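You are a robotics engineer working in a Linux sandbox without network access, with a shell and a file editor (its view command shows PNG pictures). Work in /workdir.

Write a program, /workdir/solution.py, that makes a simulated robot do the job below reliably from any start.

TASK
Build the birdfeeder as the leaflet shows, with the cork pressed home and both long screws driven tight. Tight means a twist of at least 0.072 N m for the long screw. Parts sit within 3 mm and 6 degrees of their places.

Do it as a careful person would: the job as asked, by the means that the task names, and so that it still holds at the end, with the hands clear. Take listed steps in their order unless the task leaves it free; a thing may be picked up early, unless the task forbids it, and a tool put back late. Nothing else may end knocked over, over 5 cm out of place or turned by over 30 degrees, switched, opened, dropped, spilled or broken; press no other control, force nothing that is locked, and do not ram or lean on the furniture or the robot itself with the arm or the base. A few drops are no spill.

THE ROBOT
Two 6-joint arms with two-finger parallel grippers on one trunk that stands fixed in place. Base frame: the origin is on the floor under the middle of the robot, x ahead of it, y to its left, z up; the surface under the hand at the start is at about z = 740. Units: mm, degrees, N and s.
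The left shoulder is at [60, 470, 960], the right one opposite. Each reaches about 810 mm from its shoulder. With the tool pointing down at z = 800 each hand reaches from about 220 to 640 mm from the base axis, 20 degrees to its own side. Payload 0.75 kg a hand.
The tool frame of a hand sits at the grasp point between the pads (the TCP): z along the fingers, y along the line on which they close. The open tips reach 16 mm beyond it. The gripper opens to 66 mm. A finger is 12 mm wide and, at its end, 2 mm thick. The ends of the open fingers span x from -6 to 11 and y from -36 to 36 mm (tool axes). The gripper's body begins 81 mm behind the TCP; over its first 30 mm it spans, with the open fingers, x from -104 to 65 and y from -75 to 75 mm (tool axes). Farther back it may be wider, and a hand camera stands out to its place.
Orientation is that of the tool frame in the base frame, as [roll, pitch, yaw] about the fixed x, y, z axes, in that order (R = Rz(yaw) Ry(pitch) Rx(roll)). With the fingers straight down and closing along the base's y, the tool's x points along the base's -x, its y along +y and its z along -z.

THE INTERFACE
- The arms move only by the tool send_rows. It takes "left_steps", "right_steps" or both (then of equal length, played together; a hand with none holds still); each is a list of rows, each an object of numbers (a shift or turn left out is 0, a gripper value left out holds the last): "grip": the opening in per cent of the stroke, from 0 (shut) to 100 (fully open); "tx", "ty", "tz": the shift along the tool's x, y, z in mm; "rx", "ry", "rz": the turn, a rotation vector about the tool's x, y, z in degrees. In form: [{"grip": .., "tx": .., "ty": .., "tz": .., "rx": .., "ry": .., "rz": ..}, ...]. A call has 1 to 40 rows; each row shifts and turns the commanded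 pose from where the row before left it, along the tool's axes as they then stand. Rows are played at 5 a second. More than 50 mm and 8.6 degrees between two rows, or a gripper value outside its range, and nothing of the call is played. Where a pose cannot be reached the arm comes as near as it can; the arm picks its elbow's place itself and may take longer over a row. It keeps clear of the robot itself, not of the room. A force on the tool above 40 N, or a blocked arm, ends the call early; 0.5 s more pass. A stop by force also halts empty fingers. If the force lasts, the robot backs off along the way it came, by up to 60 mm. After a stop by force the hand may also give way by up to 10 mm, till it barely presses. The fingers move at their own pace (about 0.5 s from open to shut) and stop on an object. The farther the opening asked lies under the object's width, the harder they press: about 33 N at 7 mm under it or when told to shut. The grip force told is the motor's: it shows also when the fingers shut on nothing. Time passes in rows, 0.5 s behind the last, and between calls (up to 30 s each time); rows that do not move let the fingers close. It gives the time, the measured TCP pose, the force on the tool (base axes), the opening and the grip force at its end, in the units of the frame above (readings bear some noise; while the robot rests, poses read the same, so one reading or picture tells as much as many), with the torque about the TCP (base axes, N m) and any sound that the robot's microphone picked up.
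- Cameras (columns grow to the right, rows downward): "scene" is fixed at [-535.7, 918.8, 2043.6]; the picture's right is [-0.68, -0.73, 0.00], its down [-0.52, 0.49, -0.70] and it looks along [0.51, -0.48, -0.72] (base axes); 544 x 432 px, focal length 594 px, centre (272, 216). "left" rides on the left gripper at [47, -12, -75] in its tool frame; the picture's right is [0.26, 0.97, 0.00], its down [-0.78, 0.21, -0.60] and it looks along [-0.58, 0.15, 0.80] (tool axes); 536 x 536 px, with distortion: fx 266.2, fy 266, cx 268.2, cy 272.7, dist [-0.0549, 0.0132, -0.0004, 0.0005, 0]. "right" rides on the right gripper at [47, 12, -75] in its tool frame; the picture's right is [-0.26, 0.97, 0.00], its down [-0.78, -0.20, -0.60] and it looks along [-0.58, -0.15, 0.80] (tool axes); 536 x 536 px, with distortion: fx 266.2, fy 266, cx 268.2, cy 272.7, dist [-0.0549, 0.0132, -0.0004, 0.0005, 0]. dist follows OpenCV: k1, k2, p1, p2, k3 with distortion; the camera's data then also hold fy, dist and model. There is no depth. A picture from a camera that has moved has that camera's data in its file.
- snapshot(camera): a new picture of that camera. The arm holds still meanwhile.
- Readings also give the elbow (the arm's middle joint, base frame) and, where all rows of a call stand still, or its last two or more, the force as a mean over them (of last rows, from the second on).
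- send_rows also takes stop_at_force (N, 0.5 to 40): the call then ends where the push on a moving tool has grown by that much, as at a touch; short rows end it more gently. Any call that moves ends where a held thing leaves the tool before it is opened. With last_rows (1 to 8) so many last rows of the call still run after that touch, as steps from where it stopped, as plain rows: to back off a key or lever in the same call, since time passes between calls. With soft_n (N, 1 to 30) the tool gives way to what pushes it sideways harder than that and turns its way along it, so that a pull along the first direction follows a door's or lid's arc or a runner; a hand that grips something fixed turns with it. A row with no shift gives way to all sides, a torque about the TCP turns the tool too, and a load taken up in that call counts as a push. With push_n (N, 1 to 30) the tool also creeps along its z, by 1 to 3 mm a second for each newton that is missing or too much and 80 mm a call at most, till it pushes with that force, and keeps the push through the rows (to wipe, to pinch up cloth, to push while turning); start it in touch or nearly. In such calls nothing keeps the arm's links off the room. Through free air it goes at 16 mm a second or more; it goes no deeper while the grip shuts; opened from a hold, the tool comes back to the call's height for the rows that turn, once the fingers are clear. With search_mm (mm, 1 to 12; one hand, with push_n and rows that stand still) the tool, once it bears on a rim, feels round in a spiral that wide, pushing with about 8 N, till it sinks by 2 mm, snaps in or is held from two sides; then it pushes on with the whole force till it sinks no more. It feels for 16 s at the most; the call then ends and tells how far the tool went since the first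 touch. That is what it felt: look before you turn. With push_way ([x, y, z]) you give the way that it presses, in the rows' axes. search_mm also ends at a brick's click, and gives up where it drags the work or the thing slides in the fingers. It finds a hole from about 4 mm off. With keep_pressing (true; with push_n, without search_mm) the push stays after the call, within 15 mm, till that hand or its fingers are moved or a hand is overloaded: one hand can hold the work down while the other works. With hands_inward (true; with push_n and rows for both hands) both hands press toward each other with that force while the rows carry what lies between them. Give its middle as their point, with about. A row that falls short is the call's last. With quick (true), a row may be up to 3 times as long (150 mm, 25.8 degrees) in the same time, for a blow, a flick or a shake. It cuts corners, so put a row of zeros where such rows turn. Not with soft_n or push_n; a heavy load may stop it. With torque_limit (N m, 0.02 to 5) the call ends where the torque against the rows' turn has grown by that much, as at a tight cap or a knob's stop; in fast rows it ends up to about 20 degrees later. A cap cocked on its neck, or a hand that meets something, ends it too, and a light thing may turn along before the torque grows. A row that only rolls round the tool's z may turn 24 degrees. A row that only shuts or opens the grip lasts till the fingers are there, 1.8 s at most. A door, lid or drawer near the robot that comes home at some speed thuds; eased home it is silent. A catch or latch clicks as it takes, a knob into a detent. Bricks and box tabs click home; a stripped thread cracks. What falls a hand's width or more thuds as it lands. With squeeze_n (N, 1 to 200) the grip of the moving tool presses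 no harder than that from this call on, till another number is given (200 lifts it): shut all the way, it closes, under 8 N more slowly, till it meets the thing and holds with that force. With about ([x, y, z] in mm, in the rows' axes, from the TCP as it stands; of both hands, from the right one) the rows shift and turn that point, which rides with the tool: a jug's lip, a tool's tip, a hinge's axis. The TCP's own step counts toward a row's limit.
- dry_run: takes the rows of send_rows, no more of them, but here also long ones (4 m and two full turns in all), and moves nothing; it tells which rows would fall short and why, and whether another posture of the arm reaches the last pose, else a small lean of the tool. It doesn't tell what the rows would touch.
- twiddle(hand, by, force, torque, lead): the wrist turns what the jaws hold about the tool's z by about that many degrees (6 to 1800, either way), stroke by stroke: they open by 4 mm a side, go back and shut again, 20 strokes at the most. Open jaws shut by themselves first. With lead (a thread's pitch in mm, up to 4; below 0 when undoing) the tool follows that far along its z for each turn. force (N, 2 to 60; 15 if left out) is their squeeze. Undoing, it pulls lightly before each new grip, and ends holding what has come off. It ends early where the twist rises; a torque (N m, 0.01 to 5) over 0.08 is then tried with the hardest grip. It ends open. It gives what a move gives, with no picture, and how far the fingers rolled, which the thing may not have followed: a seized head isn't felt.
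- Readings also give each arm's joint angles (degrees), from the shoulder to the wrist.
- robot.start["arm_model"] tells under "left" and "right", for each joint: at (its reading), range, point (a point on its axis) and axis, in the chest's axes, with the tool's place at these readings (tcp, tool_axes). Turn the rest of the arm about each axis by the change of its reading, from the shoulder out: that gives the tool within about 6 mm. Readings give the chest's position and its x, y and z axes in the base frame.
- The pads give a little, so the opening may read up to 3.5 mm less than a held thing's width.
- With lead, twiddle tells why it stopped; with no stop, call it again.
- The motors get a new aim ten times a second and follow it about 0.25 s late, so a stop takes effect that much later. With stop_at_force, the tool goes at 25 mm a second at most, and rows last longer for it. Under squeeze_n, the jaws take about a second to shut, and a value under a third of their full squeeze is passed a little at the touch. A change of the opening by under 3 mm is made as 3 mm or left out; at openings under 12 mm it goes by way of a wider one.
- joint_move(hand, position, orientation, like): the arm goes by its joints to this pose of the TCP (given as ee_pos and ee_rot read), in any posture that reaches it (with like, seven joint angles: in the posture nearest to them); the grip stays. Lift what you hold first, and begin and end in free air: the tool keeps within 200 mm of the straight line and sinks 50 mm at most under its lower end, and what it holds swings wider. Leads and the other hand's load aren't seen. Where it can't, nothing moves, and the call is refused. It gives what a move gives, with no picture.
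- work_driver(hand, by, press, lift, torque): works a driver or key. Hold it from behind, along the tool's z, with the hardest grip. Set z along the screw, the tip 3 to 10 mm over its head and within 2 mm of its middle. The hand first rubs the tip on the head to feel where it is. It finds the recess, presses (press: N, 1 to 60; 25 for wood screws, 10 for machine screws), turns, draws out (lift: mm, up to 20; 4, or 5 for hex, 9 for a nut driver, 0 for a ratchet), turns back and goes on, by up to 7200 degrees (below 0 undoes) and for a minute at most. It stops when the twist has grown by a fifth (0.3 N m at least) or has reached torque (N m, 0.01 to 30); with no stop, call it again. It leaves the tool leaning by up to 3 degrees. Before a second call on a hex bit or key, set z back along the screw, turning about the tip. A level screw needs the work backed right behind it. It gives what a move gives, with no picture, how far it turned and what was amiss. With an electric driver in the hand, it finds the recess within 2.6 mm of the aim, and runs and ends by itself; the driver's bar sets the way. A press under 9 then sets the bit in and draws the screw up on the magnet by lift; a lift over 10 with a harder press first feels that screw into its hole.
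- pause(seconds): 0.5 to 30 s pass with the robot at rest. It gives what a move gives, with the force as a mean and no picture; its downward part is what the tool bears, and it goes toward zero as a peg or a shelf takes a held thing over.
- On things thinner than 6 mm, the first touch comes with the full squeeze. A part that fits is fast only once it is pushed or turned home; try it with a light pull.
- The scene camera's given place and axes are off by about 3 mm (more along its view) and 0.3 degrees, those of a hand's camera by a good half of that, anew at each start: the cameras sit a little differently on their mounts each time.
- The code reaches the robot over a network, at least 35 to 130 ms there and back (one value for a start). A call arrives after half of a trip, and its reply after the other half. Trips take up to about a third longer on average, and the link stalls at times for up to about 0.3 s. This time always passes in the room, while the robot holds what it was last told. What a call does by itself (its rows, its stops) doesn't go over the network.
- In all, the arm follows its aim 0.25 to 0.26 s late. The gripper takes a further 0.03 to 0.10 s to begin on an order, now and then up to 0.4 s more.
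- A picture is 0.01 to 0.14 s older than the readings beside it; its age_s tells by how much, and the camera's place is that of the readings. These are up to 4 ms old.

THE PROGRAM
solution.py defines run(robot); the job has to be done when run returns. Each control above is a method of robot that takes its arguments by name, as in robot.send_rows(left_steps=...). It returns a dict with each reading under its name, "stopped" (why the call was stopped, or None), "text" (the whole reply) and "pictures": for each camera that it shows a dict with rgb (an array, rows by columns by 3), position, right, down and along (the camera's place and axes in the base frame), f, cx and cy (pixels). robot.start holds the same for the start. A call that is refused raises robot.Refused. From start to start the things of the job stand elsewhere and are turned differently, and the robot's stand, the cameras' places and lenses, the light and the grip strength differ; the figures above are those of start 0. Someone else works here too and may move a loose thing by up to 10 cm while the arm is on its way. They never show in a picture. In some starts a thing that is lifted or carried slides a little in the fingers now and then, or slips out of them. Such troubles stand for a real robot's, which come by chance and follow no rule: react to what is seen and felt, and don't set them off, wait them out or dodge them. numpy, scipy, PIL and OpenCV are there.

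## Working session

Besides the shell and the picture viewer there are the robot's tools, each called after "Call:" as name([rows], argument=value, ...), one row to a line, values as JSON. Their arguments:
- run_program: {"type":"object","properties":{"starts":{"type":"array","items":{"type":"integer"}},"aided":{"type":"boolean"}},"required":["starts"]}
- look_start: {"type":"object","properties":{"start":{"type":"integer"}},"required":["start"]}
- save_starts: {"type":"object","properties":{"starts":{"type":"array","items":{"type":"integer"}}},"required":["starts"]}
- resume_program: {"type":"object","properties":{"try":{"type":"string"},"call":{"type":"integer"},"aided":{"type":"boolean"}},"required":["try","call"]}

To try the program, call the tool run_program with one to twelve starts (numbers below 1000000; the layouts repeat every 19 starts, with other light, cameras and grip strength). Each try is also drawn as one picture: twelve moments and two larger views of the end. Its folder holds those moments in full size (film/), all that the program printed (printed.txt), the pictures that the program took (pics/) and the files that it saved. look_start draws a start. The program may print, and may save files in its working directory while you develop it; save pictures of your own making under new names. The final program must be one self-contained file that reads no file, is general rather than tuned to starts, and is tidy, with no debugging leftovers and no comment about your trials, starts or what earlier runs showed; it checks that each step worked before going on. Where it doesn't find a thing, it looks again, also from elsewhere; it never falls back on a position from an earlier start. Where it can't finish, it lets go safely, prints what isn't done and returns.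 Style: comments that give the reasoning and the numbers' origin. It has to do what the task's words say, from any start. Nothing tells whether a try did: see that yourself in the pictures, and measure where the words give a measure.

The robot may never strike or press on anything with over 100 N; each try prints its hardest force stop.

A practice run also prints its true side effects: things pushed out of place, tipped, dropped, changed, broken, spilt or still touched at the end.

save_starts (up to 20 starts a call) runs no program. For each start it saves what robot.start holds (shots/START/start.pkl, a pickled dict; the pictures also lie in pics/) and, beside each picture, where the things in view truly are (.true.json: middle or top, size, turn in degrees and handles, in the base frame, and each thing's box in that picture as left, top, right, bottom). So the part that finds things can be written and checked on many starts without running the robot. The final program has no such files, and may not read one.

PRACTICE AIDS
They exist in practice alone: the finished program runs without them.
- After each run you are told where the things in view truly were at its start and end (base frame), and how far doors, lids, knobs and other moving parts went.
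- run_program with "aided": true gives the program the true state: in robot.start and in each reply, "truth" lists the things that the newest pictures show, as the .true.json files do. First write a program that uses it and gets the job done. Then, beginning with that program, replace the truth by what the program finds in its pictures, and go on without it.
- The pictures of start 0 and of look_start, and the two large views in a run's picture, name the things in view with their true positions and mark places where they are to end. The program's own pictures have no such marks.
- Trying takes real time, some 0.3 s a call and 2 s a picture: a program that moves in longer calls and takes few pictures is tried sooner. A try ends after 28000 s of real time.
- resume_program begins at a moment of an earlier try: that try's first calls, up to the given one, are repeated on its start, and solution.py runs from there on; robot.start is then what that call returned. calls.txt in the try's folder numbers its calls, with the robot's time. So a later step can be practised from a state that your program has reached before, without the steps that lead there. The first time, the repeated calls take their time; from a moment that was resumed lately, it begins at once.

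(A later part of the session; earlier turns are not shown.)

```bash
cd /workdir && ls -la . src dev runs && wc -l src/* && cat src/a_geom.py src/b_shape.py
```

```text
.:
total 44
drwxr-xr-x  9 agent agent 4096 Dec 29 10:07 .
drwxr-xr-x 22 root  root  4096 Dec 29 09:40 ..
drwxr-xr-x  3 agent agent 4096 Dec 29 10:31 dev
drwxr-xr-x  2 agent agent 4096 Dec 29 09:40 pics
drwxr-xr-x 10 agent agent 4096 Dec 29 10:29 runs
drwxr-xr-x 21 agent agent 4096 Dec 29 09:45 shots
-rw-r--r--  1 agent agent 1343 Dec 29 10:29 solution.py
drwxr-xr-x  2 agent agent 4096 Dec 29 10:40 src
drwxr-xr-x  3 agent agent 4096 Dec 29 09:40 start0
drwxr-xr-x  2 agent agent 4096 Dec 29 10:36 tmp

dev:
total 92
drwxr-xr-x 3 agent agent 4096 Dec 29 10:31 .
drwxr-xr-x 9 agent agent 4096 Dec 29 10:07 ..
drwxr-xr-x 2 agent agent 4096 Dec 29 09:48 __pycache__
-rw-r--r-- 1 agent agent 2036 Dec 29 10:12 cal.py
-rw-r--r-- 1 agent agent 6143 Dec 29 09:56 eba.py
-rw-r--r-- 1 agent agent 2430 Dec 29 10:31 fing.py
-rw-r--r-- 1 agent agent  976 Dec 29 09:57 k0.py
-rw-r--r-- 1 agent agent 1141 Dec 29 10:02 k1.py
-rw-r--r-- 1 agent agent 1429 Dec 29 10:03 k2.py
-rw-r--r-- 1 agent agent 2564 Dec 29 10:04 k3.py
-rw-r--r-- 1 agent agent 3803 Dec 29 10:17 k4.py
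-rw-r--r-- 1 agent agent 3179 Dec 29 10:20 k5.py
-rw-r--r-- 1 agent agent  958 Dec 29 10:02 kin0.py
-rw-r--r-- 1 agent agent 1688 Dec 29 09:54 m0.py
-rw-r--r-- 1 agent agent 1121 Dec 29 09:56 m1.py
-rw-r--r-- 1 agent agent 4454 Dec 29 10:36 m2.py
-rw-r--r-- 1 agent agent  204 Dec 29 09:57 models.py
-rw-r--r-- 1 agent agent 3785 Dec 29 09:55 pba.py
-rw-r--r-- 1 agent agent 1794 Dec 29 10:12 rect.py
-rw-r--r-- 1 agent agent 3717 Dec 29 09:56 view0.py
-rw-r--r-- 1 agent agent 1265 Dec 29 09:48 xlib.py

runs:
total 40
drwxr-xr-x 10 agent agent 4096 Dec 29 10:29 .
drwxr-xr-x  9 agent agent 4096 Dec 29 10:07 ..
drwxr-xr-x  3 agent agent 4096 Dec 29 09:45 002_start1
drwxr-xr-x  4 agent agent 4096 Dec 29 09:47 003_start0
drwxr-xr-x  5 agent agent 4096 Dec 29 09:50 004_start5
drwxr-xr-x  4 agent agent 4096 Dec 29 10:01 005_start6
drwxr-xr-x  4 agent agent 4096 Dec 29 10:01 005_start9
drwxr-xr-x  5 agent agent 4096 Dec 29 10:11 006_start5
drwxr-xr-x  4 agent agent 4096 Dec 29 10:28 007_start6
drwxr-xr-x  4 agent agent 4096 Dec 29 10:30 008_start9

src:
total 52
drwxr-xr-x 2 agent agent  4096 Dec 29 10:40 .
drwxr-xr-x 9 agent agent  4096 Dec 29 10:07 ..
-rw-r--r-- 1 agent agent  2349 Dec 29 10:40 a_geom.py
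-rw-r--r-- 1 agent agent  8005 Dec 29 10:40 b_shape.py
-rw-r--r-- 1 agent agent  7684 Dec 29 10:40 c_parts.py
-rw-r--r-- 1 agent agent 10563 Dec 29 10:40 d_arm.py
-rw-r--r-- 1 agent agent 10689 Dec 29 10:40 e_view.py
   96 src/a_geom.py
  147 src/b_shape.py
  137 src/c_parts.py
  226 src/d_arm.py
  191 src/e_view.py
  797 total
import itertools
import math

import cv2
import numpy as np
from scipy.spatial import ConvexHull
from scipy.spatial.transform import Rotation

# ----------------------------------------------------------------------------
# Poses: 4 x 4 matrices in mm. A twist is (shift in mm, rotation vector in rad).
# ----------------------------------------------------------------------------
DEG = math.pi / 180
EX, EY, EZ = np.eye(3)


def turn(axis, degrees):
    return cv2.Rodrigues(np.asarray(axis, float) * degrees * DEG)[0]


def pose(at=(0, 0, 0), axes=None):
    result = np.eye(4)
    result[:3, 3] = at
    if axes is not None:
        result[:3, :3] = axes
    return result


def flat(x, y, z, yaw=0.0):
    """An upright pose."""
    return pose((x, y, z), turn(EZ, yaw))


def inv(T):
    return pose(-T[:3, :3].T @ T[:3, 3], T[:3, :3].T)


def apply(T, points):
    return np.asarray(points, float) @ T[:3, :3].T + T[:3, 3]


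def shifted(T, by):
    return pose(T[:3, 3] + by, T[:3, :3])


def from_twist(twist):
    twist = np.asarray(twist, float)
    return pose(twist[:3], cv2.Rodrigues(twist[3:].copy())[0])


def to_twist(T):
    R = T[:3, :3]
    axis = np.array([R[2, 1] - R[1, 2], R[0, 2] - R[2, 0], R[1, 0] - R[0, 1]]) / 2
    sin, cos = np.linalg.norm(axis), (np.trace(R) - 1) / 2
    if cos < -0.9:
        return np.r_[T[:3, 3], Rotation.from_matrix(R).as_rotvec()]
    return np.concatenate([T[:3, 3], axis * math.atan2(sin, cos) / max(sin, 1e-12)])


def skew(v):
    return np.array([[0, -v[2], v[1]], [v[2], 0, -v[0]], [-v[1], v[0], 0]])


def adjoint(T):
    """Carries a twist in T's own frame over to the frame that T is given in."""
    A = np.zeros((6, 6))
    A[:3, :3] = A[3:, 3:] = T[:3, :3]
    A[:3, 3:] = skew(T[:3, 3]) @ T[:3, :3]
    return A


def unit(v):
    v = np.asarray(v, float)
    return v / np.maximum(np.linalg.norm(v, axis=-1, keepdims=True), 1e-9)


def wrap(degrees, period=360.0):
    return (degrees + period / 2) % period - period / 2


def heading(v):
    return math.degrees(math.atan2(v[1], v[0]))


def yaw_of(T):
    return heading(T[:3, 0])


def angle_between(a, b):
    return math.degrees(math.acos(np.clip(unit(a) @ unit(b), -1, 1)))


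def spread(mm, degrees):
    """Six standard deviations of a twist."""
    return np.r_[np.broadcast_to(mm, 3), np.broadcast_to(degrees, 3) * DEG]


# ----------------------------------------------------------------------------
# Shapes: convex prisms, whose creases a picture shows as edges.
# ----------------------------------------------------------------------------
class Prism:
    """A convex outline drawn out along an axis; the outline's coordinates are the two next axes."""

    def __init__(self, outline, axis, low, high, sharp=True):
        outline = np.asarray(outline, float)
        n = len(outline)
        self.sharp = sharp
        self.corners = np.roll(np.vstack([np.c_[np.full(n, end), outline] for end in (low, high)]), axis, 1)
        side = np.roll(outline, -1, 0) - outline
        out = unit(np.c_[side[:, 1], -side[:, 0]])
        out *= np.sign(out[0] @ (outline[0] - outline.mean(0)))
        up = math.copysign(1, high - low)
        self.normals = np.roll(np.vstack([np.c_[np.zeros(n), out], [-up, 0, 0], [up, 0, 0]]), axis, 1)
        self.offsets = (self.normals @ self.corners.T).max(1)
        # Each crease: its two corners and its two faces.
        self.creases = [c for i in range(n) for c in (
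            (i, (i + 1) % n, i, n), (n + i, n + (i + 1) % n, i, n + 1), (i, n + i, i, (i - 1) % n))]


class Hull:
    """The convex hull of some points; it hides and obstructs, but is never looked for."""
    sharp = False

    def __init__(self, points):
        self.corners = np.array(points, float)
        hull = ConvexHull(self.corners)
        planes = np.unique(hull.equations.round(4), axis=0)
        self.normals, self.offsets = planes[:, :3], -planes[:, 3]
        self.creases = {tuple(sorted(pair)) for face in hull.simplices for pair in itertools.combinations(face, 2)}


def box(x0, x1, y0, y1, z0, z1, sharp=True):
    return Prism([(x0, y0), (x1, y0), (x1, y1), (x0, y1)], 2, z0, z1, sharp)


def drum(radius, axis, low, high, centre=(0, 0)):
    """A cylinder; its edges are given as rings and rods."""
    a = np.arange(12) * math.pi / 6
    return Prism(0.98 * radius * np.c_[np.cos(a), np.sin(a)] + centre, axis, low, high, sharp=False)


class Shape:
    """rings: (centre, normal of the face, radius, is a hole).
    rods: (end, end, radius, radius) and, for a rounded edge, the way that it faces.
    lines: (end, end, normal, normal) for edges that no prism has."""

    def __init__(self, prisms, rings=(), rods=(), lines=(), step=3.0, skip=None):
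        self.prisms, self.rings, self.rods, self.step = prisms, rings, rods, step
        self.corners = np.vstack([p.corners for p in prisms])
        self.middle = (self.corners.min(0) + self.corners.max(0)) / 2
        self.half = np.ptp(self.corners, axis=0) / 2
        self.radius = np.linalg.norm(self.corners - self.middle, axis=1).max()
        wire = np.vstack([np.linspace(a, b, 2 + int(np.linalg.norm(b - a) / 5))
                          for p in prisms for a, b in (p.corners[list(c[:2])] for c in p.creases)])
        self.wire = wire[np.unique(np.rint(wire / 2), axis=0, return_index=True)[1]]
        most = max(len(p.offsets) for p in prisms)
        self.normals = np.array([np.resize(p.normals, (most, 3)) for p in prisms])
        self.offsets = np.array([np.resize(p.offsets, most) for p in prisms])
        self.lines = [(p.corners[a], p.corners[b], p.normals[f], p.normals[g])
                      for p in prisms if p.sharp for a, b, f, g in p.creases]
        own = len(self.lines)
        self.lines += [tuple(np.array(line, float)) for line in lines]
        rows = []
        for k, (a, b, n1, n2) in enumerate(self.lines):
            length = np.linalg.norm(b - a)
            count = max(1, round((length - 2) / step))
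            for t in (1 + (np.arange(count) + 0.5) / count * (length - 2)) / length:
                rows.append(np.r_[a + t * (b - a), (b - a) / length, n1, n2, k, t])
        for k, (centre, normal, radius, hole) in enumerate(rings, len(self.lines)):
            u = unit(np.cross(normal, EX if abs(normal[0]) < 0.9 else EY))
            v = np.cross(normal, u)
            for t in np.linspace(0, 2 * math.pi, max(12, int(2 * math.pi * radius / step)), endpoint=False):
                out = u * math.cos(t) + v * math.sin(t)
                rows.append(np.r_[centre + radius * out, np.cross(normal, out), normal, normal if hole else out, k, t])
        rows = np.array(rows).reshape(-1, 14)
        point, n1, n2 = rows[:, :3], rows[:, 6:9], rows[:, 9:12]
        # Where prisms abut there is no crease: the space just outside a face is then filled.
        buried = np.zeros(len(rows), bool)
        for a, b in ((n1, n2), (n2, n1)):
            buried |= self.distance(point + 0.3 * a - 0.3 * unit(b - a * (a * b).sum(1, keepdims=True))) < 0
        buried &= rows[:, 12] < own
        if skip:
            buried |= skip(*point.T)
        self.samples = rows[~buried]

    def distance(self, points):
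        """How far the points lie outside the shape at least; below zero inside."""
        beyond = self.normals.reshape(-1, 3) @ points.T - self.offsets.reshape(-1, 1)
        return beyond.reshape(self.offsets.shape + (-1,)).max(1).min(0)

    def near(self, points, reach):
        return points[(np.abs(points - self.middle) < self.half + reach).all(1)]

    def hides(self, eye, points, margin=-0.15):
        """Which points the shape, grown by the margin, hides from the eye; all in the shape's frame."""
        sight = points - eye
        closest = np.clip(sight @ (self.middle - eye) / (sight * sight).sum(1), 0, 1)
        hidden = np.linalg.norm(eye + closest[:, None] * sight - self.middle, axis=1) < self.radius + 1
        if hidden.any():
            room = (self.offsets + margin - self.normals @ eye).astype(np.float32)[..., None]
            rate = self.normals.astype(np.float32) @ sight[hidden].T.astype(np.float32)
            with np.errstate(divide='ignore', invalid='ignore'):
                t = room / rate
            enter = np.where(rate < 0, t, 0).max(1)
            leave = np.where(rate >= 0, t, 1).min(1)
            hidden[hidden] = (np.maximum(enter, 0) < np.minimum(leave, 1)).any(0)
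        return hidden

    def edges(self, eye):
        """Edge samples facing the eye, as rows of point, tangent, two normals, line number, parameter."""
        rows = self.samples
        sight = unit(eye - rows[:, :3])
        facing = np.maximum((sight * rows[:, 6:9]).sum(1), (sight * rows[:, 9:12]).sum(1))
        found = [rows[facing > 0.05]]
        for k, (a, b, ra, rb, *faces) in enumerate(self.rods):
            a, b = np.array(a, float), np.array(b, float)
            count = max(2, round(np.linalg.norm(b - a) / self.step))
            t = ((np.arange(count) + 0.5) / count)[:, None]
            axis, radius = unit(b - a), ra + t * (rb - ra)
            toward = eye - a - ((eye - a) @ axis) * axis
            # The outline is where the surface's normal stands square to the line of sight.
            cos = (ra + (rb - ra) * ((eye - a) @ axis) / np.linalg.norm(b - a)) / np.linalg.norm(toward)
            if abs(cos) < 0.9:
                for side in (-1, 1):
                    out = cos * unit(toward) + side * math.sqrt(1 - cos ** 2) * np.cross(axis, unit(toward))
                    if faces and out @ unit(faces[0]) < math.sqrt(0.5):
                        continue
                    fixed = np.r_[unit(b - a + (rb - ra) * out), out, out, -1 - 2 * k - (side > 0)]
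                    found.append(np.c_[a + t * (b - a) + radius * out, np.tile(fixed, (count, 1)), t])
        return np.vstack(found)




def gap(a, Ta, b, Tb, enough=25.0):
    """The room between two shapes, up to enough. Two convex bodies meet with an edge in the other."""
    between = inv(Ta) @ Tb
    if np.linalg.norm(apply(between, b.middle) - a.middle) > a.radius + b.radius + enough:
        return enough
    for shape, other, T in ((a, b, between), (b, a, inv(between))):
        points = shape.near(apply(T, other.wire), max(enough, 0))
        if len(points):
            enough = min(enough, shape.distance(points).min())
    return enough
```

```bash
cd /workdir && cat src/c_parts.py
```

```text
# ----------------------------------------------------------------------------
# The kit. Sizes are in mm, measured in close pictures of the parts. A thing's frame lies in the
# middle of its underside as it stands, with x along the feeder's ridge (a perch's: on its axis).
# ----------------------------------------------------------------------------
TABLE = 740.0
SIGNS = (-1, 1)
FLOOR = 16.0                     # the tray's floor
GABLE_X = 75.0                   # gables and screws stand this far from the middle
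RIDGE = FLOOR + 100 + 17.8       # floor, gable and ridge board
FOOT = 2.2                       # the hanger's foot
SCREW_LENGTH, SCREW_HEAD = 132.0, 4.0


def on_table(x, y, z):
    """Edges on the table are lost in their own shadow."""
    return z < 0.5


def base_shape():
    prisms = [box(-110, 110, -75, 75, 0, FLOOR)]
    for s in SIGNS:
        prisms += [box(-110, 110, s * 67, s * 75, FLOOR, 28), box(s * 102, s * 110, -67, 67, FLOOR, 28),
                   box(s * 59.5, s * 65.5, -56.5, 56.5, FLOOR, 25), box(s * 84.5, s * 90.5, -56.5, 56.5, FLOOR, 25),
                   box(-59.5, 59.5, s * 20.8, s * 25.2, FLOOR, 21)]
        for t in SIGNS:
            prisms += [box(s * 65.5, s * 84.5, t * 50.5, t * 56.5, FLOOR, 25), box(s * 86, s * 110, t * 75, t * 107.3, 0, 10),
                       box(s * 86, s * 110, t * 80.7, t * 87.5, 10, 20), box(s * 86, s * 110, t * 100.5, t * 107.3, 10, 20),
                       box(s * 103, s * 110, t * 87.5, t * 100.5, 10, 20)]
    return Shape(prisms, [((s * GABLE_X, 0, FLOOR), EZ, 2.7, True) for s in SIGNS], skip=on_table)


def gable_shape():
    """The grooves, 4.4 wide and 6 deep, are in the +x face."""
    def outline(*ys):
        return [(ys[-1], 0), (ys[0], 0)] + [(y, min(100, 100 - 0.462 * (abs(y) - 22))) for y in ys]

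    prisms = [Prism(outline(-50, -22, 22, 50), 0, -9, 3), Prism(outline(-34, -22, 22, 34), 0, 3, 9)]
    for s in SIGNS:
        prisms += [Prism(outline(s * 38.4, s * 50), 0, 3, 9), box(3, 9, s * 34, s * 38.4, 0, 22.5)]
    return Shape(prisms, [((0, 0, 100), EZ, 3.35, True)], step=2.5)


def roof_shape():
    prisms = [box(-110, 110, -22, 22, 24.2, 42)]
    prisms += [Prism([(s * 22, 24.2), (s * 73.9, 0), (s * 74, 6.7), (s * 22, 31.1)], 0, -110, 110) for s in SIGNS]
    return Shape(prisms, [((x, 0, 42), EZ, r, True) for x, r in ((-GABLE_X, 3.7), (0, 13.5), (GABLE_X, 3.7))])


def hanger_shape():
    prisms, rings = [box(-60.4, 60.4, -11.9, 11.9, 35.6, 37.6), drum(12.5, 1, -2.4, 2.4, (49.7, 0))], []
    for s in SIGNS:
        prisms += [box(s * 60.4, s * 62.4, -11.9, 11.9, 0, 37.6), box(s * 62.4, s * 88, -11.9, 11.9, 0, FOOT)]
        rings += [((s * GABLE_X, 0, FOOT), EZ, 3.5, True), ((0, s * 2.4, 49.7), s * EY, 12.5, False),
                  ((0, s * 2.4, 49.7), s * EY, 7.9, True)]
    return Shape(prisms, rings, step=2)


def driver_shape():
    """From the bit's tip up: shaft, nose with the way bar, rounded body with a black pad on each x face."""
    c, r = 14.8, 6.2
    prisms = [Prism([(20.7, c), (c, 20.7), (-c, 20.7), (-20.7, c), (-20.7, -c), (-c, -20.7), (c, -20.7), (20.7, -c)],
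                    2, 101, 207.5, False),
              drum(14, 2, 78, 101), drum(3, 2, 0, 78), box(-4.5, 4.5, -24, 0, 79, 90, False)]
    rods, lines = [((0, 0, 84), (0, 0, 100), 14.1, 14.1), ((0, 0, 8), (0, 0, 72), 3.1, 3.1)], []
    for s, t in itertools.product(SIGNS, SIGNS):
        z = 154.2 + t * (53.8 - r)
        rods += [((s * c, t * c, 100.4 + r), (s * c, t * c, 208 - r), r, r, (s, t, 0)),
                 ((s * c, -c, z), (s * c, c, z), r, r, (s, 0, t)), ((-c, s * c, z), (c, s * c, z), r, r, (0, s, t))]
        lines += [((s * 21, t * 13.6, 114.2), (s * 21, t * 13.6, 178.5), s * EX, s * EX),
                  ((s * 21, -13.6, 146.3 + t * 32.2), (s * 21, 13.6, 146.3 + t * 32.2), s * EX, s * EX)]
    return Shape(prisms, (), rods, lines, step=2.5)


def pane_rack_shape():
    rails = [box(-84.8, 84.8, s * 30 + t * 2.4, s * 30 + t * 10, 7.6, 27.8) for s in SIGNS for t in SIGNS]
    return Shape([box(-84.8, 84.8, -49.7, 49.7, 0, 7.6)] + rails, skip=on_table)


def perch_rack_shape():
    prisms = [box(-62.3, 62.3, -5.8, 5.8, 0, 4.8)]
    for s in SIGNS:
        prisms += [box(s * 62.3, s * 78, -45, 45, 0, 9.7)]
        prisms += [box(s * 62.3, s * 78, c + t * 7.2, c + t * 11.6, 9.7, 15.7) for c in (-28.2, 28.2) for t in SIGNS]
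    return Shape(prisms, skip=on_table)


class Kind:
    """colour: its class in colours(). mass: kg, from its volume. symmetry: the turn about z that leaves it
    the same. lift: how far it must rise to come clear of a rack. rests: poses in which it lies on the table."""

    def __init__(self, name, shape, colour, mass=0.0, symmetry=180, lift=25, rests=(np.eye(4),)):
        self.name, self.shape, self.colour, self.mass = name, shape, colour, mass
        self.symmetry, self.lift, self.rests = symmetry, lift, rests


BASE = Kind('base', base_shape(), 'wood', 0.35)
WEDGE = Kind('wedge', Shape([Prism([(-20, 0), (20, 0), (20, 12.7), (0, 31.8), (-20, 12.7)], 0, -59, 59)], step=2), 'wood', 0.05)
PERCH = Kind('perch', Shape([drum(6, 0, -102, 102)], [((s * 102, 0, 0), s * EX, 6, False) for s in SIGNS],
                            [((-102, 0, 0), (102, 0, 0), 6, 6)], step=2),
             'pale', 0.015, rests=(pose((0, 0, 6)), pose((0, 0, 15.7))))
GABLE = Kind('gable', gable_shape(), 'wood', 0.09, symmetry=360)
PANE = Kind('pane', Shape([box(-71.4, 71.4, -1.5, 1.5, 0, 68)], step=2.5,
                          skip=lambda x, y, z: (np.abs(x) > 68) & (np.abs(z - 34) > 31)), 'blue', 0.035, lift=32)
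ROOF = Kind('roof', roof_shape(), 'green', 0.2)
CORK = Kind('cork', Shape([drum(17, 2, 12, 23.3), drum(11.3, 2, 0, 12)],
                          [((0, 0, 23.2), EZ, 16.9, False), ((0, 0, 12.3), -EZ, 16.9, False)],
                          [((0, 0, 13), (0, 0, 22), 17, 17)], step=1.5), 'pale', 0.005, symmetry=15)
HANGER = Kind('hanger', hanger_shape(), 'grey', 0.1)
SCREW = Kind('screw', Shape([drum(2, 2, 0, 128), drum(4.5, 2, 128, 132)],
                            [((0, 0, 131.8), EZ, 4.4, False), ((0, 0, 128), -EZ, 4.4, False)],
                            [((0, 0, 2), (0, 0, 127), 2, 2), ((0, 0, 128), (0, 0, 132), 4.5, 4.5)], step=2),
             'grey', 0.013, symmetry=15, lift=68)
DRIVER = Kind('driver', driver_shape(), 'red', 0.3, symmetry=360, lift=66)
PANE_RACK = Kind('pane rack', pane_rack_shape(), 'pale')
PERCH_RACK = Kind('perch rack', perch_rack_shape(), 'pale')
SCREW_BLOCK = Kind('screw block', Shape([box(-46, 46, -20.3, 20.3, 0, 62)], skip=on_table), 'pale')
DRIVER_BLOCK = Kind('driver block', Shape([box(-96, 96, -32, 32, 0, 70)],
                                          [((s * 41.5, 0, 70), EZ, 4, True) for s in SIGNS], skip=on_table), 'pale')
HAND_DRIVER = Kind('hand driver', Shape([drum(18, 2, 90, 197), drum(3, 2, 70, 90)]), 'pale')
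LEAFLET = Kind('leaflet', Shape([Prism([(-96, 0), (96, 0), (57, 265)], 0, -210, 210, False)], step=6,
                                lines=[((s * 211, -93, 5), (s * 211, 55, 261), (0, -0.87, 0.5), s * EX) for s in SIGNS]
                                + [((-211, -93.5, 4.5), (211, -93.5, 4.5), (0, -0.87, 0.5), (0, -0.87, 0.5))]),
               'grey', symmetry=360)

# Where the leaflet puts each part, in the base's frame.
SEATS = {
    WEDGE: [flat(0, 0, FLOOR)],
    PERCH: [flat(0, s * 94, 16) for s in SIGNS],
    GABLE: [flat(-GABLE_X, 0, FLOOR), flat(GABLE_X, 0, FLOOR, 180)],
    PANE: [flat(0, s * 36.2, FLOOR + 22.5) for s in SIGNS],
    ROOF: [flat(0, 0, RIDGE - 42)],
    CORK: [flat(0, 0, RIDGE - 12)],
    HANGER: [flat(0, 0, RIDGE)],
    SCREW: [flat(s * GABLE_X, 0, FLOOR) for s in SIGNS],
}
```

```bash
cd /workdir && cat src/d_arm.py src/e_view.py
```

```text
# ----------------------------------------------------------------------------
# Belief: one Kalman filter over the arms' hidden errors and the poses of all things.
# ----------------------------------------------------------------------------
class Belief:
    """Each member owns a block of the state and has locate(): its pose in the room, and how a change
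    of the state twists that pose (in the room's axes)."""
    SIZE = 204  # two arms of 30 numbers, and up to 24 things of 6

    def __init__(self):
        self.P = np.zeros((self.SIZE, self.SIZE))
        self.members, self.used = [], 0

    def enter(self, member, deviations):
        member.block = slice(self.used, self.used + len(deviations))
        self.used += len(deviations)
        self.members.append(member)
        self.reset(member.block, deviations)

    def reset(self, block, deviations):
        self.P[block, :] = self.P[:, block] = 0
        self.loosen(block, deviations)

    def loosen(self, block, deviations):
        self.P[block, block] += np.diag(np.square(deviations))

    def relative(self, a, b):
        """b's pose in a's frame (the room's if a is None), and how the state twists it in b's own axes."""
        T, J = b.locate()
        Ta, Ja = a.locate() if a else (np.eye(4), 0)
        return inv(Ta) @ T, adjoint(inv(T)) @ (J - Ja)

    def doubt(self, a, b):
        G = self.relative(a, b)[1]
        return G @ self.P @ G.T

    def learn(self, a, b, T, weight, pull=0.0):
        """Takes in that b's pose in a's frame is T, twisted by what solves weight @ twist = pull."""
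        total = np.zeros(self.SIZE)
        for _ in range(3):
            now, G = self.relative(a, b)
            PG = self.P @ G.T
            gain = PG @ np.linalg.inv(np.eye(6) + weight @ G @ PG)
            step = gain @ (pull + weight @ (to_twist(inv(now) @ T) + G @ total)) - total
            total += step
            for member in self.members:
                member.nudge(step[member.block])
            if np.abs((G @ step)[3:]).max() < 0.3 * DEG:
                break
        self.P -= gain @ weight @ PG.T
        self.P = (self.P + self.P.T) / 2


class Thing:
    """Its pose is kept in its parent's frame: the room (None), a hand, or the thing that it sits in."""

    def __init__(self, belief, kind, T, deviations, parent=None):
        self.belief, self.kind, self.shape, self.T, self.parent = belief, kind, kind.shape, T, parent
        self.seat = None
        belief.enter(self, deviations)

    def nudge(self, step):
        if step.any():
            self.T = self.T @ from_twist(step)

    def pose(self):
        return self.parent.pose() @ self.T if self.parent else self.T

    def locate(self):
        T, J = self.parent.locate() if self.parent else (np.eye(4), np.zeros((6, Belief.SIZE)))
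        T = T @ self.T
        J[:, self.block] += adjoint(T)
        return T, J

    def pass_to(self, parent, deviations):
        """Changes the parent and keeps the pose, which the change disturbs by about the deviations."""
        self.T, G = self.belief.relative(parent, self)
        P = self.belief.P
        P[self.block, :] = G @ P
        P[:, self.block] = P @ G.T
        self.parent = parent
        self.belief.loosen(self.block, deviations)

    def put(self, parent, T, deviations):
        self.parent, self.T = parent, T
        self.belief.reset(self.block, deviations)


# ----------------------------------------------------------------------------
# The arms. Link lengths and joint ranges are those of robot.start["arm_model"].
# ----------------------------------------------------------------------------
UPPER_ARM, FOREARM, WRIST = np.array([60.0, 0, 300]), 300.0, 199.8
LOWEST, HIGHEST = np.array([-175, -104, 2, -175, 8, -175]), np.array([175, 70, 178, 175, 126, 175])
REACH = 594.0  # of 606: closer to the stretched arm the elbow swings far for every millimetre
TIP = np.array([3.5, 0, 16])  # the middle of the fingers' ends
OPENING = 66.0

# The gripper in the tool frame, from the task's figures and from its outline in the hand cameras.
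# A finger's y counts outward from its pad.
FINGER = ([(x, y, 16) for x in (-1.2, 8.7) for y in (0, 1.5)] + [(-23, 5.5, -53), (-23, 27, -53), (20, 5, -37), (20, 22, -37)],
          [(x, y, z) for x, z in ((19, -42), (26, -45), (28, -52), (20, -75), (-30, -75), (-30, -64), (-23, -53))
           for y in (6.5, 26.5)])
GRIPPER_BODY = [box(-38, 28, -76, 76, -108, -75, False), box(-40, 30, -25, 25, -170, -108, False),
                box(-120, -40, -26, 26, -146, -89, False)]

# The stand's table-like top as the robot keeps clear of it, and each arm's turret on it.
STAND = Shape([box(-100, 175, -700, 700, 770, 837, False)] + [drum(95, 2, 837, 1000, (60, s * 470)) for s in SIGNS])


def rotation_y(a):
    c, s = math.cos(a), math.sin(a)
    return np.array([[c, 0, s], [0, 1, 0], [-s, 0, c]])


def rotation_z(a):
    c, s = math.cos(a), math.sin(a)
    return np.array([[c, -s, 0], [s, c, 0], [0, 0, 1]])


class Arm:
    """q holds the six joint angles as they are read. The true arm differs by `error`: an offset and a
    scale error at each joint, a twist of the arm on its stand, one of the camera on the hand, and a
    small twist of the hand that changes with the posture and stands for everything else."""
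    WANDER = spread(0.3, 0.04)
    DEVIATIONS = np.r_[0.7, 0.7, 0.7, 2.5, 2.5, 2.5, [0.12] * 6, spread(4, 0.2), spread(1.5, 0.2), WANDER]

    def __init__(self, belief, name, start):
        self.belief, self.name, self.side = belief, name, 1 if name == 'left' else -1
        self.shoulder = np.array([60.0, 470.0 * self.side, 960.0])
        self.error = np.zeros(30)
        belief.enter(self, self.DEVIATIONS)
        self.held, self.shapes = None, {}
        self.q = self.solve(self.reading(start), strict=False)
        self.width = start[name + '_grip_width']
        self.mount = inv(self.reading(start)) @ given_pose(start['pictures'][name])

    def reading(self, reply):
        axes = Rotation.from_euler('xyz', reply[self.name + '_ee_rot'], degrees=True).as_matrix()
        return pose(reply[self.name + '_ee_pos'], axes)

    def links(self, q):
        """The ideal arm: its tool pose, and a point and the axis of each joint."""
        a = np.asarray(q) * DEG
        turret = rotation_z(-self.side * a[0])
        fore = turret @ rotation_y(a[1] + a[2])
        rolled = fore @ rotation_z(-self.side * a[3])
        hand = rolled @ rotation_y(a[4]) @ rotation_z(-self.side * a[5])
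        elbow = self.shoulder + turret @ rotation_y(a[1]) @ UPPER_ARM
        wrist = elbow + FOREARM * fore[:, 2]
        points = np.array([self.shoulder, self.shoulder, elbow, wrist, wrist, wrist])
        axes = np.array([-self.side * EZ, turret[:, 1], turret[:, 1], -self.side * fore[:, 2], rolled[:, 1],
                         -self.side * hand[:, 2]])
        return pose(wrist + WRIST * hand[:, 2], hand), points, axes

    def solve(self, T, strict=True):
        """The ideal arm's joint angles, elbow up; None where the wrist is out of reach."""
        x, y, z = T[:3, 3] - WRIST * T[:3, 2] - self.shoulder
        span, upper = math.sqrt(x * x + y * y + z * z), math.hypot(60, 300)
        if strict and not 120 < span < REACH:
            return None
        azimuth, slope = math.atan2(y, x), math.atan2(math.hypot(x, y), z)
        lower = slope - math.acos(min(1, (upper ** 2 + span ** 2 - FOREARM ** 2) / (2 * upper * span))) - math.atan2(60, 300)
        fore = slope + math.acos(min(1, (FOREARM ** 2 + span ** 2 - upper ** 2) / (2 * FOREARM * span)))
        R = (rotation_z(azimuth) @ rotation_y(fore)).T @ T[:3, :3]
        return np.array([-self.side * azimuth, lower, fore - lower, -self.side * math.atan2(R[1, 2], R[0, 2]),
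                         math.acos(np.clip(R[2, 2], -1, 1)), -self.side * math.atan2(R[2, 1], -R[2, 0])]) / DEG

    def footing(self):
        return pose(self.shoulder) @ from_twist(self.error[12:18]) @ pose(-self.shoulder)

    def bent(self, q):
        return q + self.error[:6] + self.error[6:12] * q / 100

    def pose(self, q=None):
        """Where the tool truly is."""
        return self.footing() @ self.links(self.bent(self.q if q is None else q))[0] @ from_twist(self.error[24:])

    def joints_for(self, T, margin=3.0):
        """The readings at which the tool truly is at T, or None."""
        q = self.solve(inv(self.footing()) @ T @ inv(from_twist(self.error[24:])))
        if q is None:
            return None
        q = (q - self.error[:6]) / (1 + self.error[6:12] / 100)
        return q if (q > LOWEST + margin).all() and (q < HIGHEST - margin).all() and abs(q[3]) < 120 else None

    def locate(self, q=None):
        q = self.q if q is None else q
        _, points, axes = self.links(self.bent(q))
        T, footing = self.pose(q), self.footing()
        joints = adjoint(footing) @ np.c_[np.cross(points, axes), axes].T * DEG
        J = np.zeros((6, Belief.SIZE))
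        J[:, self.block] = np.c_[joints, joints * q / 100, adjoint(footing @ pose(self.shoulder)), np.zeros((6, 6)), adjoint(T)]
        return T, J

    def camera_on_hand(self):
        return self.mount @ from_twist(self.error[18:24])

    def nudge(self, step):
        self.error += step

    def moved_to(self, q):
        """What was learnt of the posture's own error fades over some 40 degrees of joint travel."""
        keep = math.exp(-np.linalg.norm(q - self.q) / 40)
        block = slice(self.block.stop - 6, self.block.stop)
        self.error[24:] *= keep
        self.belief.P[block, :] *= keep
        self.belief.P[:, block] *= keep
        self.belief.loosen(block, self.WANDER * math.sqrt(1 - keep ** 2))
        self.q = q

    def fingers(self, width):
        return [np.array(points) * (1, s, 1) + (0, s * width / 2, 0) for s in SIGNS for points in FINGER]

    def gripper(self, width=None):
        width = int(round(self.width if width is None else width))
        if width not in self.shapes:
            camera = box(28, 65, -12 * self.side - 14, -12 * self.side + 14, -98, -67, False)
            self.shapes[width] = Shape([Hull(points) for points in self.fingers(width)] + GRIPPER_BODY + [camera])
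        return self.shapes[width]

    def bones(self, q):
        """Points along the upper arm, forearm and wrist; the links are some 40 mm thick around them."""
        T, points, _ = self.links(self.bent(q))
        return np.vstack([np.linspace(points[1], points[2], 6)[2:], np.linspace(points[2], points[3], 11)[1:],
                          apply(T, (0, 0, -165))])


# ----------------------------------------------------------------------------
# Pictures: a thing's pose is measured by laying its shape's edges on the picture's edges.
# ----------------------------------------------------------------------------
def given_pose(picture):
    axes = np.c_[picture['right'], picture['down'], picture['along']]
    return pose(picture['position'], Rotation.from_matrix(axes).as_matrix())


class Lens:
    def __init__(self, picture):
        self.size = np.asarray(picture['rgb']).shape[1::-1]
        self.focal = np.array([picture['f'], picture.get('fy', picture['f'])], float)
        self.centre = np.array([picture['cx'], picture['cy']], float)
        self.dist = np.array(picture.get('dist', np.zeros(5)), float)

    def project(self, points):
        z = np.maximum(points[:, 2], 1.0)
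        x, y = np.clip(points[:, 0] / z, -2, 2), np.clip(points[:, 1] / z, -2, 2)
        k1, k2, p1, p2, k3 = self.dist
        r2 = x * x + y * y
        gain = 1 + r2 * (k1 + r2 * (k2 + r2 * k3))
        return np.stack([x * gain + 2 * p1 * x * y + p2 * (r2 + 2 * x * x),
                         y * gain + 2 * p2 * x * y + p1 * (r2 + 2 * y * y)], 1) * self.focal + self.centre


class Edges:
    """Samples of a shape's edges as a camera sees them from the pose T."""

    def __init__(self, lens, rows, T, step):
        self.rows = rows
        points = apply(T, rows[:, :3])
        self.pixel = lens.project(points)
        flow = np.stack([lens.project(points + 0.01 * T[:3, k]) - self.pixel for k in range(3)], 1) * 100
        along = np.einsum('nk,nkp->np', rows[:, 3:6], flow)
        self.normal = unit(along) @ np.array([[0., 1], [-1, 0]])
        across = np.einsum('nkp,np->nk', flow, self.normal)
        # Pixels across the edge for each unit of a twist in the shape's axes.
        self.J = np.c_[across, np.cross(rows[:, :3], across)]
        # Samples closer than 4 pixels share their noise.
        self.share = np.minimum(np.linalg.norm(along, axis=1) * step / 4, 1.5)
        self.zoom = np.linalg.norm(across, axis=1)

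    def weights(self, trust):
        """A sample scatters by 0.6 pixels; a whole line is off by 0.15 pixels and 0.08 mm besides."""
        weight = trust * self.share / 0.6 ** 2
        line = np.unique(self.rows[:, 12], return_inverse=True)[1]
        return weight / (1 + np.bincount(line, weight)[line] * (0.15 ** 2 + (0.08 * self.zoom) ** 2))


class Viewpoint:
    """A hand's camera at the joint angles q, with the picture's area that its own fingers cover."""

    def __init__(self, arm, lens, q, width):
        self.arm, self.lens, self.q = arm, lens, q
        self.blocked = np.ones(lens.size[::-1], np.uint8)
        self.blocked[4:-4, 4:-4] = 0
        to_camera = inv(arm.camera_on_hand())
        for points in arm.fingers(width):
            # Grown by 1.2 mm for the camera's uncertain place on the hand.
            seen = apply(to_camera, np.vstack([points + s * 1.2 * axis for s in SIGNS for axis in (EX, EY, EZ)]))
            outline = cv2.convexHull((seen[:, :2] / np.maximum(seen[:, 2:], 3)).astype(np.float32))[:, 0]
            outline = np.linspace(outline, np.roll(outline, -1, 0), 5, endpoint=False, axis=1).reshape(-1, 2)
            outline = np.rint(lens.project(np.c_[outline, np.ones(len(outline))] * 10)).astype(np.int32)
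            cv2.fillPoly(self.blocked, [outline], 1)
            cv2.polylines(self.blocked, [outline], True, 1, 5)

    def pose(self):
        return self.arm.pose(self.q) @ self.arm.camera_on_hand()

    def locate(self):
        T, J = self.arm.locate(self.q)
        T = T @ self.arm.camera_on_hand()
        J[:, self.arm.block.start + 18:self.arm.block.start + 24] += adjoint(T)
        return T, J

    def shows(self, points):
        """Which points, in the camera's frame, fall on the free part of the picture."""
        u, v = np.clip(np.rint(self.lens.project(points)).astype(int), 0, np.array(self.lens.size) - 1).T
        return (points[:, 2] > 10) & (self.blocked[v, u] == 0)

    def visible(self, shape, T, screens=(), stride=1):
        """The edge samples in sight; screens are other shapes with their poses in the camera's frame."""
        eye = inv(T)[:3, 3]
        rows = shape.edges(eye)[::stride]
        rows = rows[self.shows(apply(T, rows[:, :3]))]
        lifted = rows[:, :3] + 0.4 * unit(eye - rows[:, :3]) + 0.2 * (rows[:, 6:9] + rows[:, 9:12])
        for other, To, margin in [(shape, T, -0.15)] + [(other, To, 0.3) for other, To in screens]:
            if len(rows):
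                back = inv(To)
                keep = ~other.hides(back[:3, 3], apply(back @ T, lifted), margin)
                rows, lifted = rows[keep], lifted[keep]
        return rows


class Match:
    """A fitted pose in the camera's frame. weight and pull: the normal equations of the edges alone.
    support: the share of the expected edges that the picture shows there. length: those, in pixels."""

    def __init__(self, T, weight, pull, support, length):
        self.T, self.weight, self.pull, self.support, self.length = T, weight, pull, support, length


class View(Viewpoint):
    def __init__(self, arm, picture, q, width):
        super().__init__(arm, Lens(picture), q, width)
        self.image = cv2.GaussianBlur(np.asarray(picture['rgb'], np.float32), (0, 0), 0.6)
        # Most of a picture is plain, so its median slope is the camera's grain.
        slope = np.linalg.norm(self.image[::4, 2::4] - self.image[::4, :-2:4][:, :self.image[:, 2::4].shape[1]], axis=2) / 2
        self.grain = float(np.median(slope[self.blocked[::4, 2::4] == 0]))

    def slopes(self, edges, reach):
        """The colour's slope across each sample, from -reach to reach pixels in half pixels."""
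        steps = np.arange(-reach - 0.5, reach + 0.6, 0.5)
        along = edges.normal @ np.array([[0., 1], [-1, 0]])
        profile = 0
        for side in (-1.2, 0, 1.2):
            at = ((edges.pixel + side * along)[:, None] + steps[:, None] * edges.normal[:, None]).astype(np.float32)
            profile = profile + cv2.remap(self.image, at, None, cv2.INTER_CUBIC, borderMode=cv2.BORDER_REPLICATE) / 3
        return np.linalg.norm(profile[:, 2:] - profile[:, :-2], axis=2)

    def peaks(self, edges, reach):
        """The places of the slope's peaks across each sample, and how clearly each is an edge (0 to 1)."""
        slope = self.slopes(edges, reach + 0.5)
        before, here, after = slope[:, :-2], slope[:, 1:-1], slope[:, 2:]
        strength = np.where((here > before) & (here >= after), np.maximum(here - 1 - 1.2 * self.grain, 0), 0)
        offset = 0.25 * (before - after) / np.minimum(before - 2 * here + after, -1e-6)
        return np.arange(-reach, reach + 0.1, 0.5) + np.clip(offset, -0.25, 0.25), strength / (strength + 6)

    def nearest(self, edges, tolerance):
        offset, clear = self.peaks(edges, int(2 * tolerance + 1))
        trust = clear / (1 + (offset / tolerance) ** 2) ** 2
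        best = np.arange(len(trust)), trust.argmax(1)
        return offset[best], trust[best]

    def refine(self, shape, T, rows, expected, prior, tolerances):
        """Gauss-Newton steps; the prior holds what the edges leave free."""
        for tolerance in tolerances:
            edges = Edges(self.lens, rows, T, shape.step)
            offset, trust = self.nearest(edges, tolerance)
            weight = edges.weights(trust) * min(1, 0.8 / tolerance) ** 2
            H, pull = edges.J.T @ (weight[:, None] * edges.J), edges.J.T @ (weight * offset)
            step = np.linalg.solve(H + prior, pull - prior @ to_twist(inv(expected) @ T))
            T = T @ from_twist(step)
        shown = trust @ edges.share
        return Match(T, H, pull - H @ step, shown / max(edges.share.sum(), 1e-6), 4 * shown)

    def match(self, shape, expected, doubt, screens=(), guess=None, search=8.0):
        """The best fit near the expected pose, whose covariance is doubt. Parallel edges make many wrong
        fits, so poses are drawn at random around the guess, up to some `search` pixels, and the best refined."""
        T = expected if guess is None else guess
        rows = self.visible(shape, T, screens)
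        if len(rows) < 8:
            return None
        prior = np.linalg.inv(doubt + np.diag(spread(0.05, 0.02) ** 2))
        few = rows[::1 + len(rows) // 250]
        edges = Edges(self.lens, few, T, shape.step * len(rows) / len(few))
        moves = edges.J.T @ edges.J / len(few)
        scatter = np.linalg.inv(prior / 4 + moves / search ** 2)
        starts = [T]
        if np.trace(moves @ scatter) > 1.5 ** 2:
            starts += self.draw(edges, T, scatter, moves, int(3 * search))
            fits = [self.refine(shape, start, few, expected, prior, (2, 1.3, 0.8)) for start in starts]
            errors = [to_twist(inv(expected) @ fit.T) for fit in fits]
            # One standard deviation against the prior counts as much as a pixel and a half of edge.
            merit = [fit.length * len(rows) / len(few) - 1.5 * e @ prior @ e for fit, e in zip(fits, errors)]
            T = fits[int(np.argmax(merit))].T
            rows = self.visible(shape, T, screens)
        else:
            T = self.refine(shape, T, few, expected, prior, (1.5,)).T
        return self.refine(shape, T, rows, expected, prior, (1, 0.7, 0.7)) if len(rows) >= 8 else None

    def draw(self, edges, T, scatter, moves, reach):
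        """Up to five distinct poses that lay the samples on edges: a wide draw, then narrower ones."""
        clear = self.peaks(edges, reach)[1].astype(np.float32)
        random = np.random.default_rng(0)
        root = np.linalg.cholesky(scatter)
        wide = math.sqrt(np.trace(moves @ scatter))
        twists = random.standard_normal((2500, 6)) @ root.T * random.uniform(0.3, 1, (2500, 1))
        for blur, count in ((max(0.25 * wide, 1), 12), (1.0, 5)):
            table = cv2.GaussianBlur(cv2.dilate(clear, np.ones((1, 1 + 2 * int(blur)))), (0, 1), 2 * blur)
            place = np.clip(np.rint(2 * (twists @ edges.J.T + reach)).astype(int), 0, table.shape[1] - 1)
            order = np.argsort(-(table[np.arange(len(table)), place] @ edges.share))
            twists, best = twists[order], []
            while len(best) < count and len(twists):
                best.append(twists[0])
                twists = twists[np.einsum('ni,ij,nj->n', twists - best[-1], moves, twists - best[-1]) > (1.5 * blur) ** 2]
            narrow = np.linalg.cholesky(np.linalg.inv(np.linalg.inv(scatter) + moves / blur ** 2))
            twists = np.repeat(best, 150, 0) + random.standard_normal((150 * len(best), 6)) @ narrow.T
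        return [T @ from_twist(twist) for twist in best]
```

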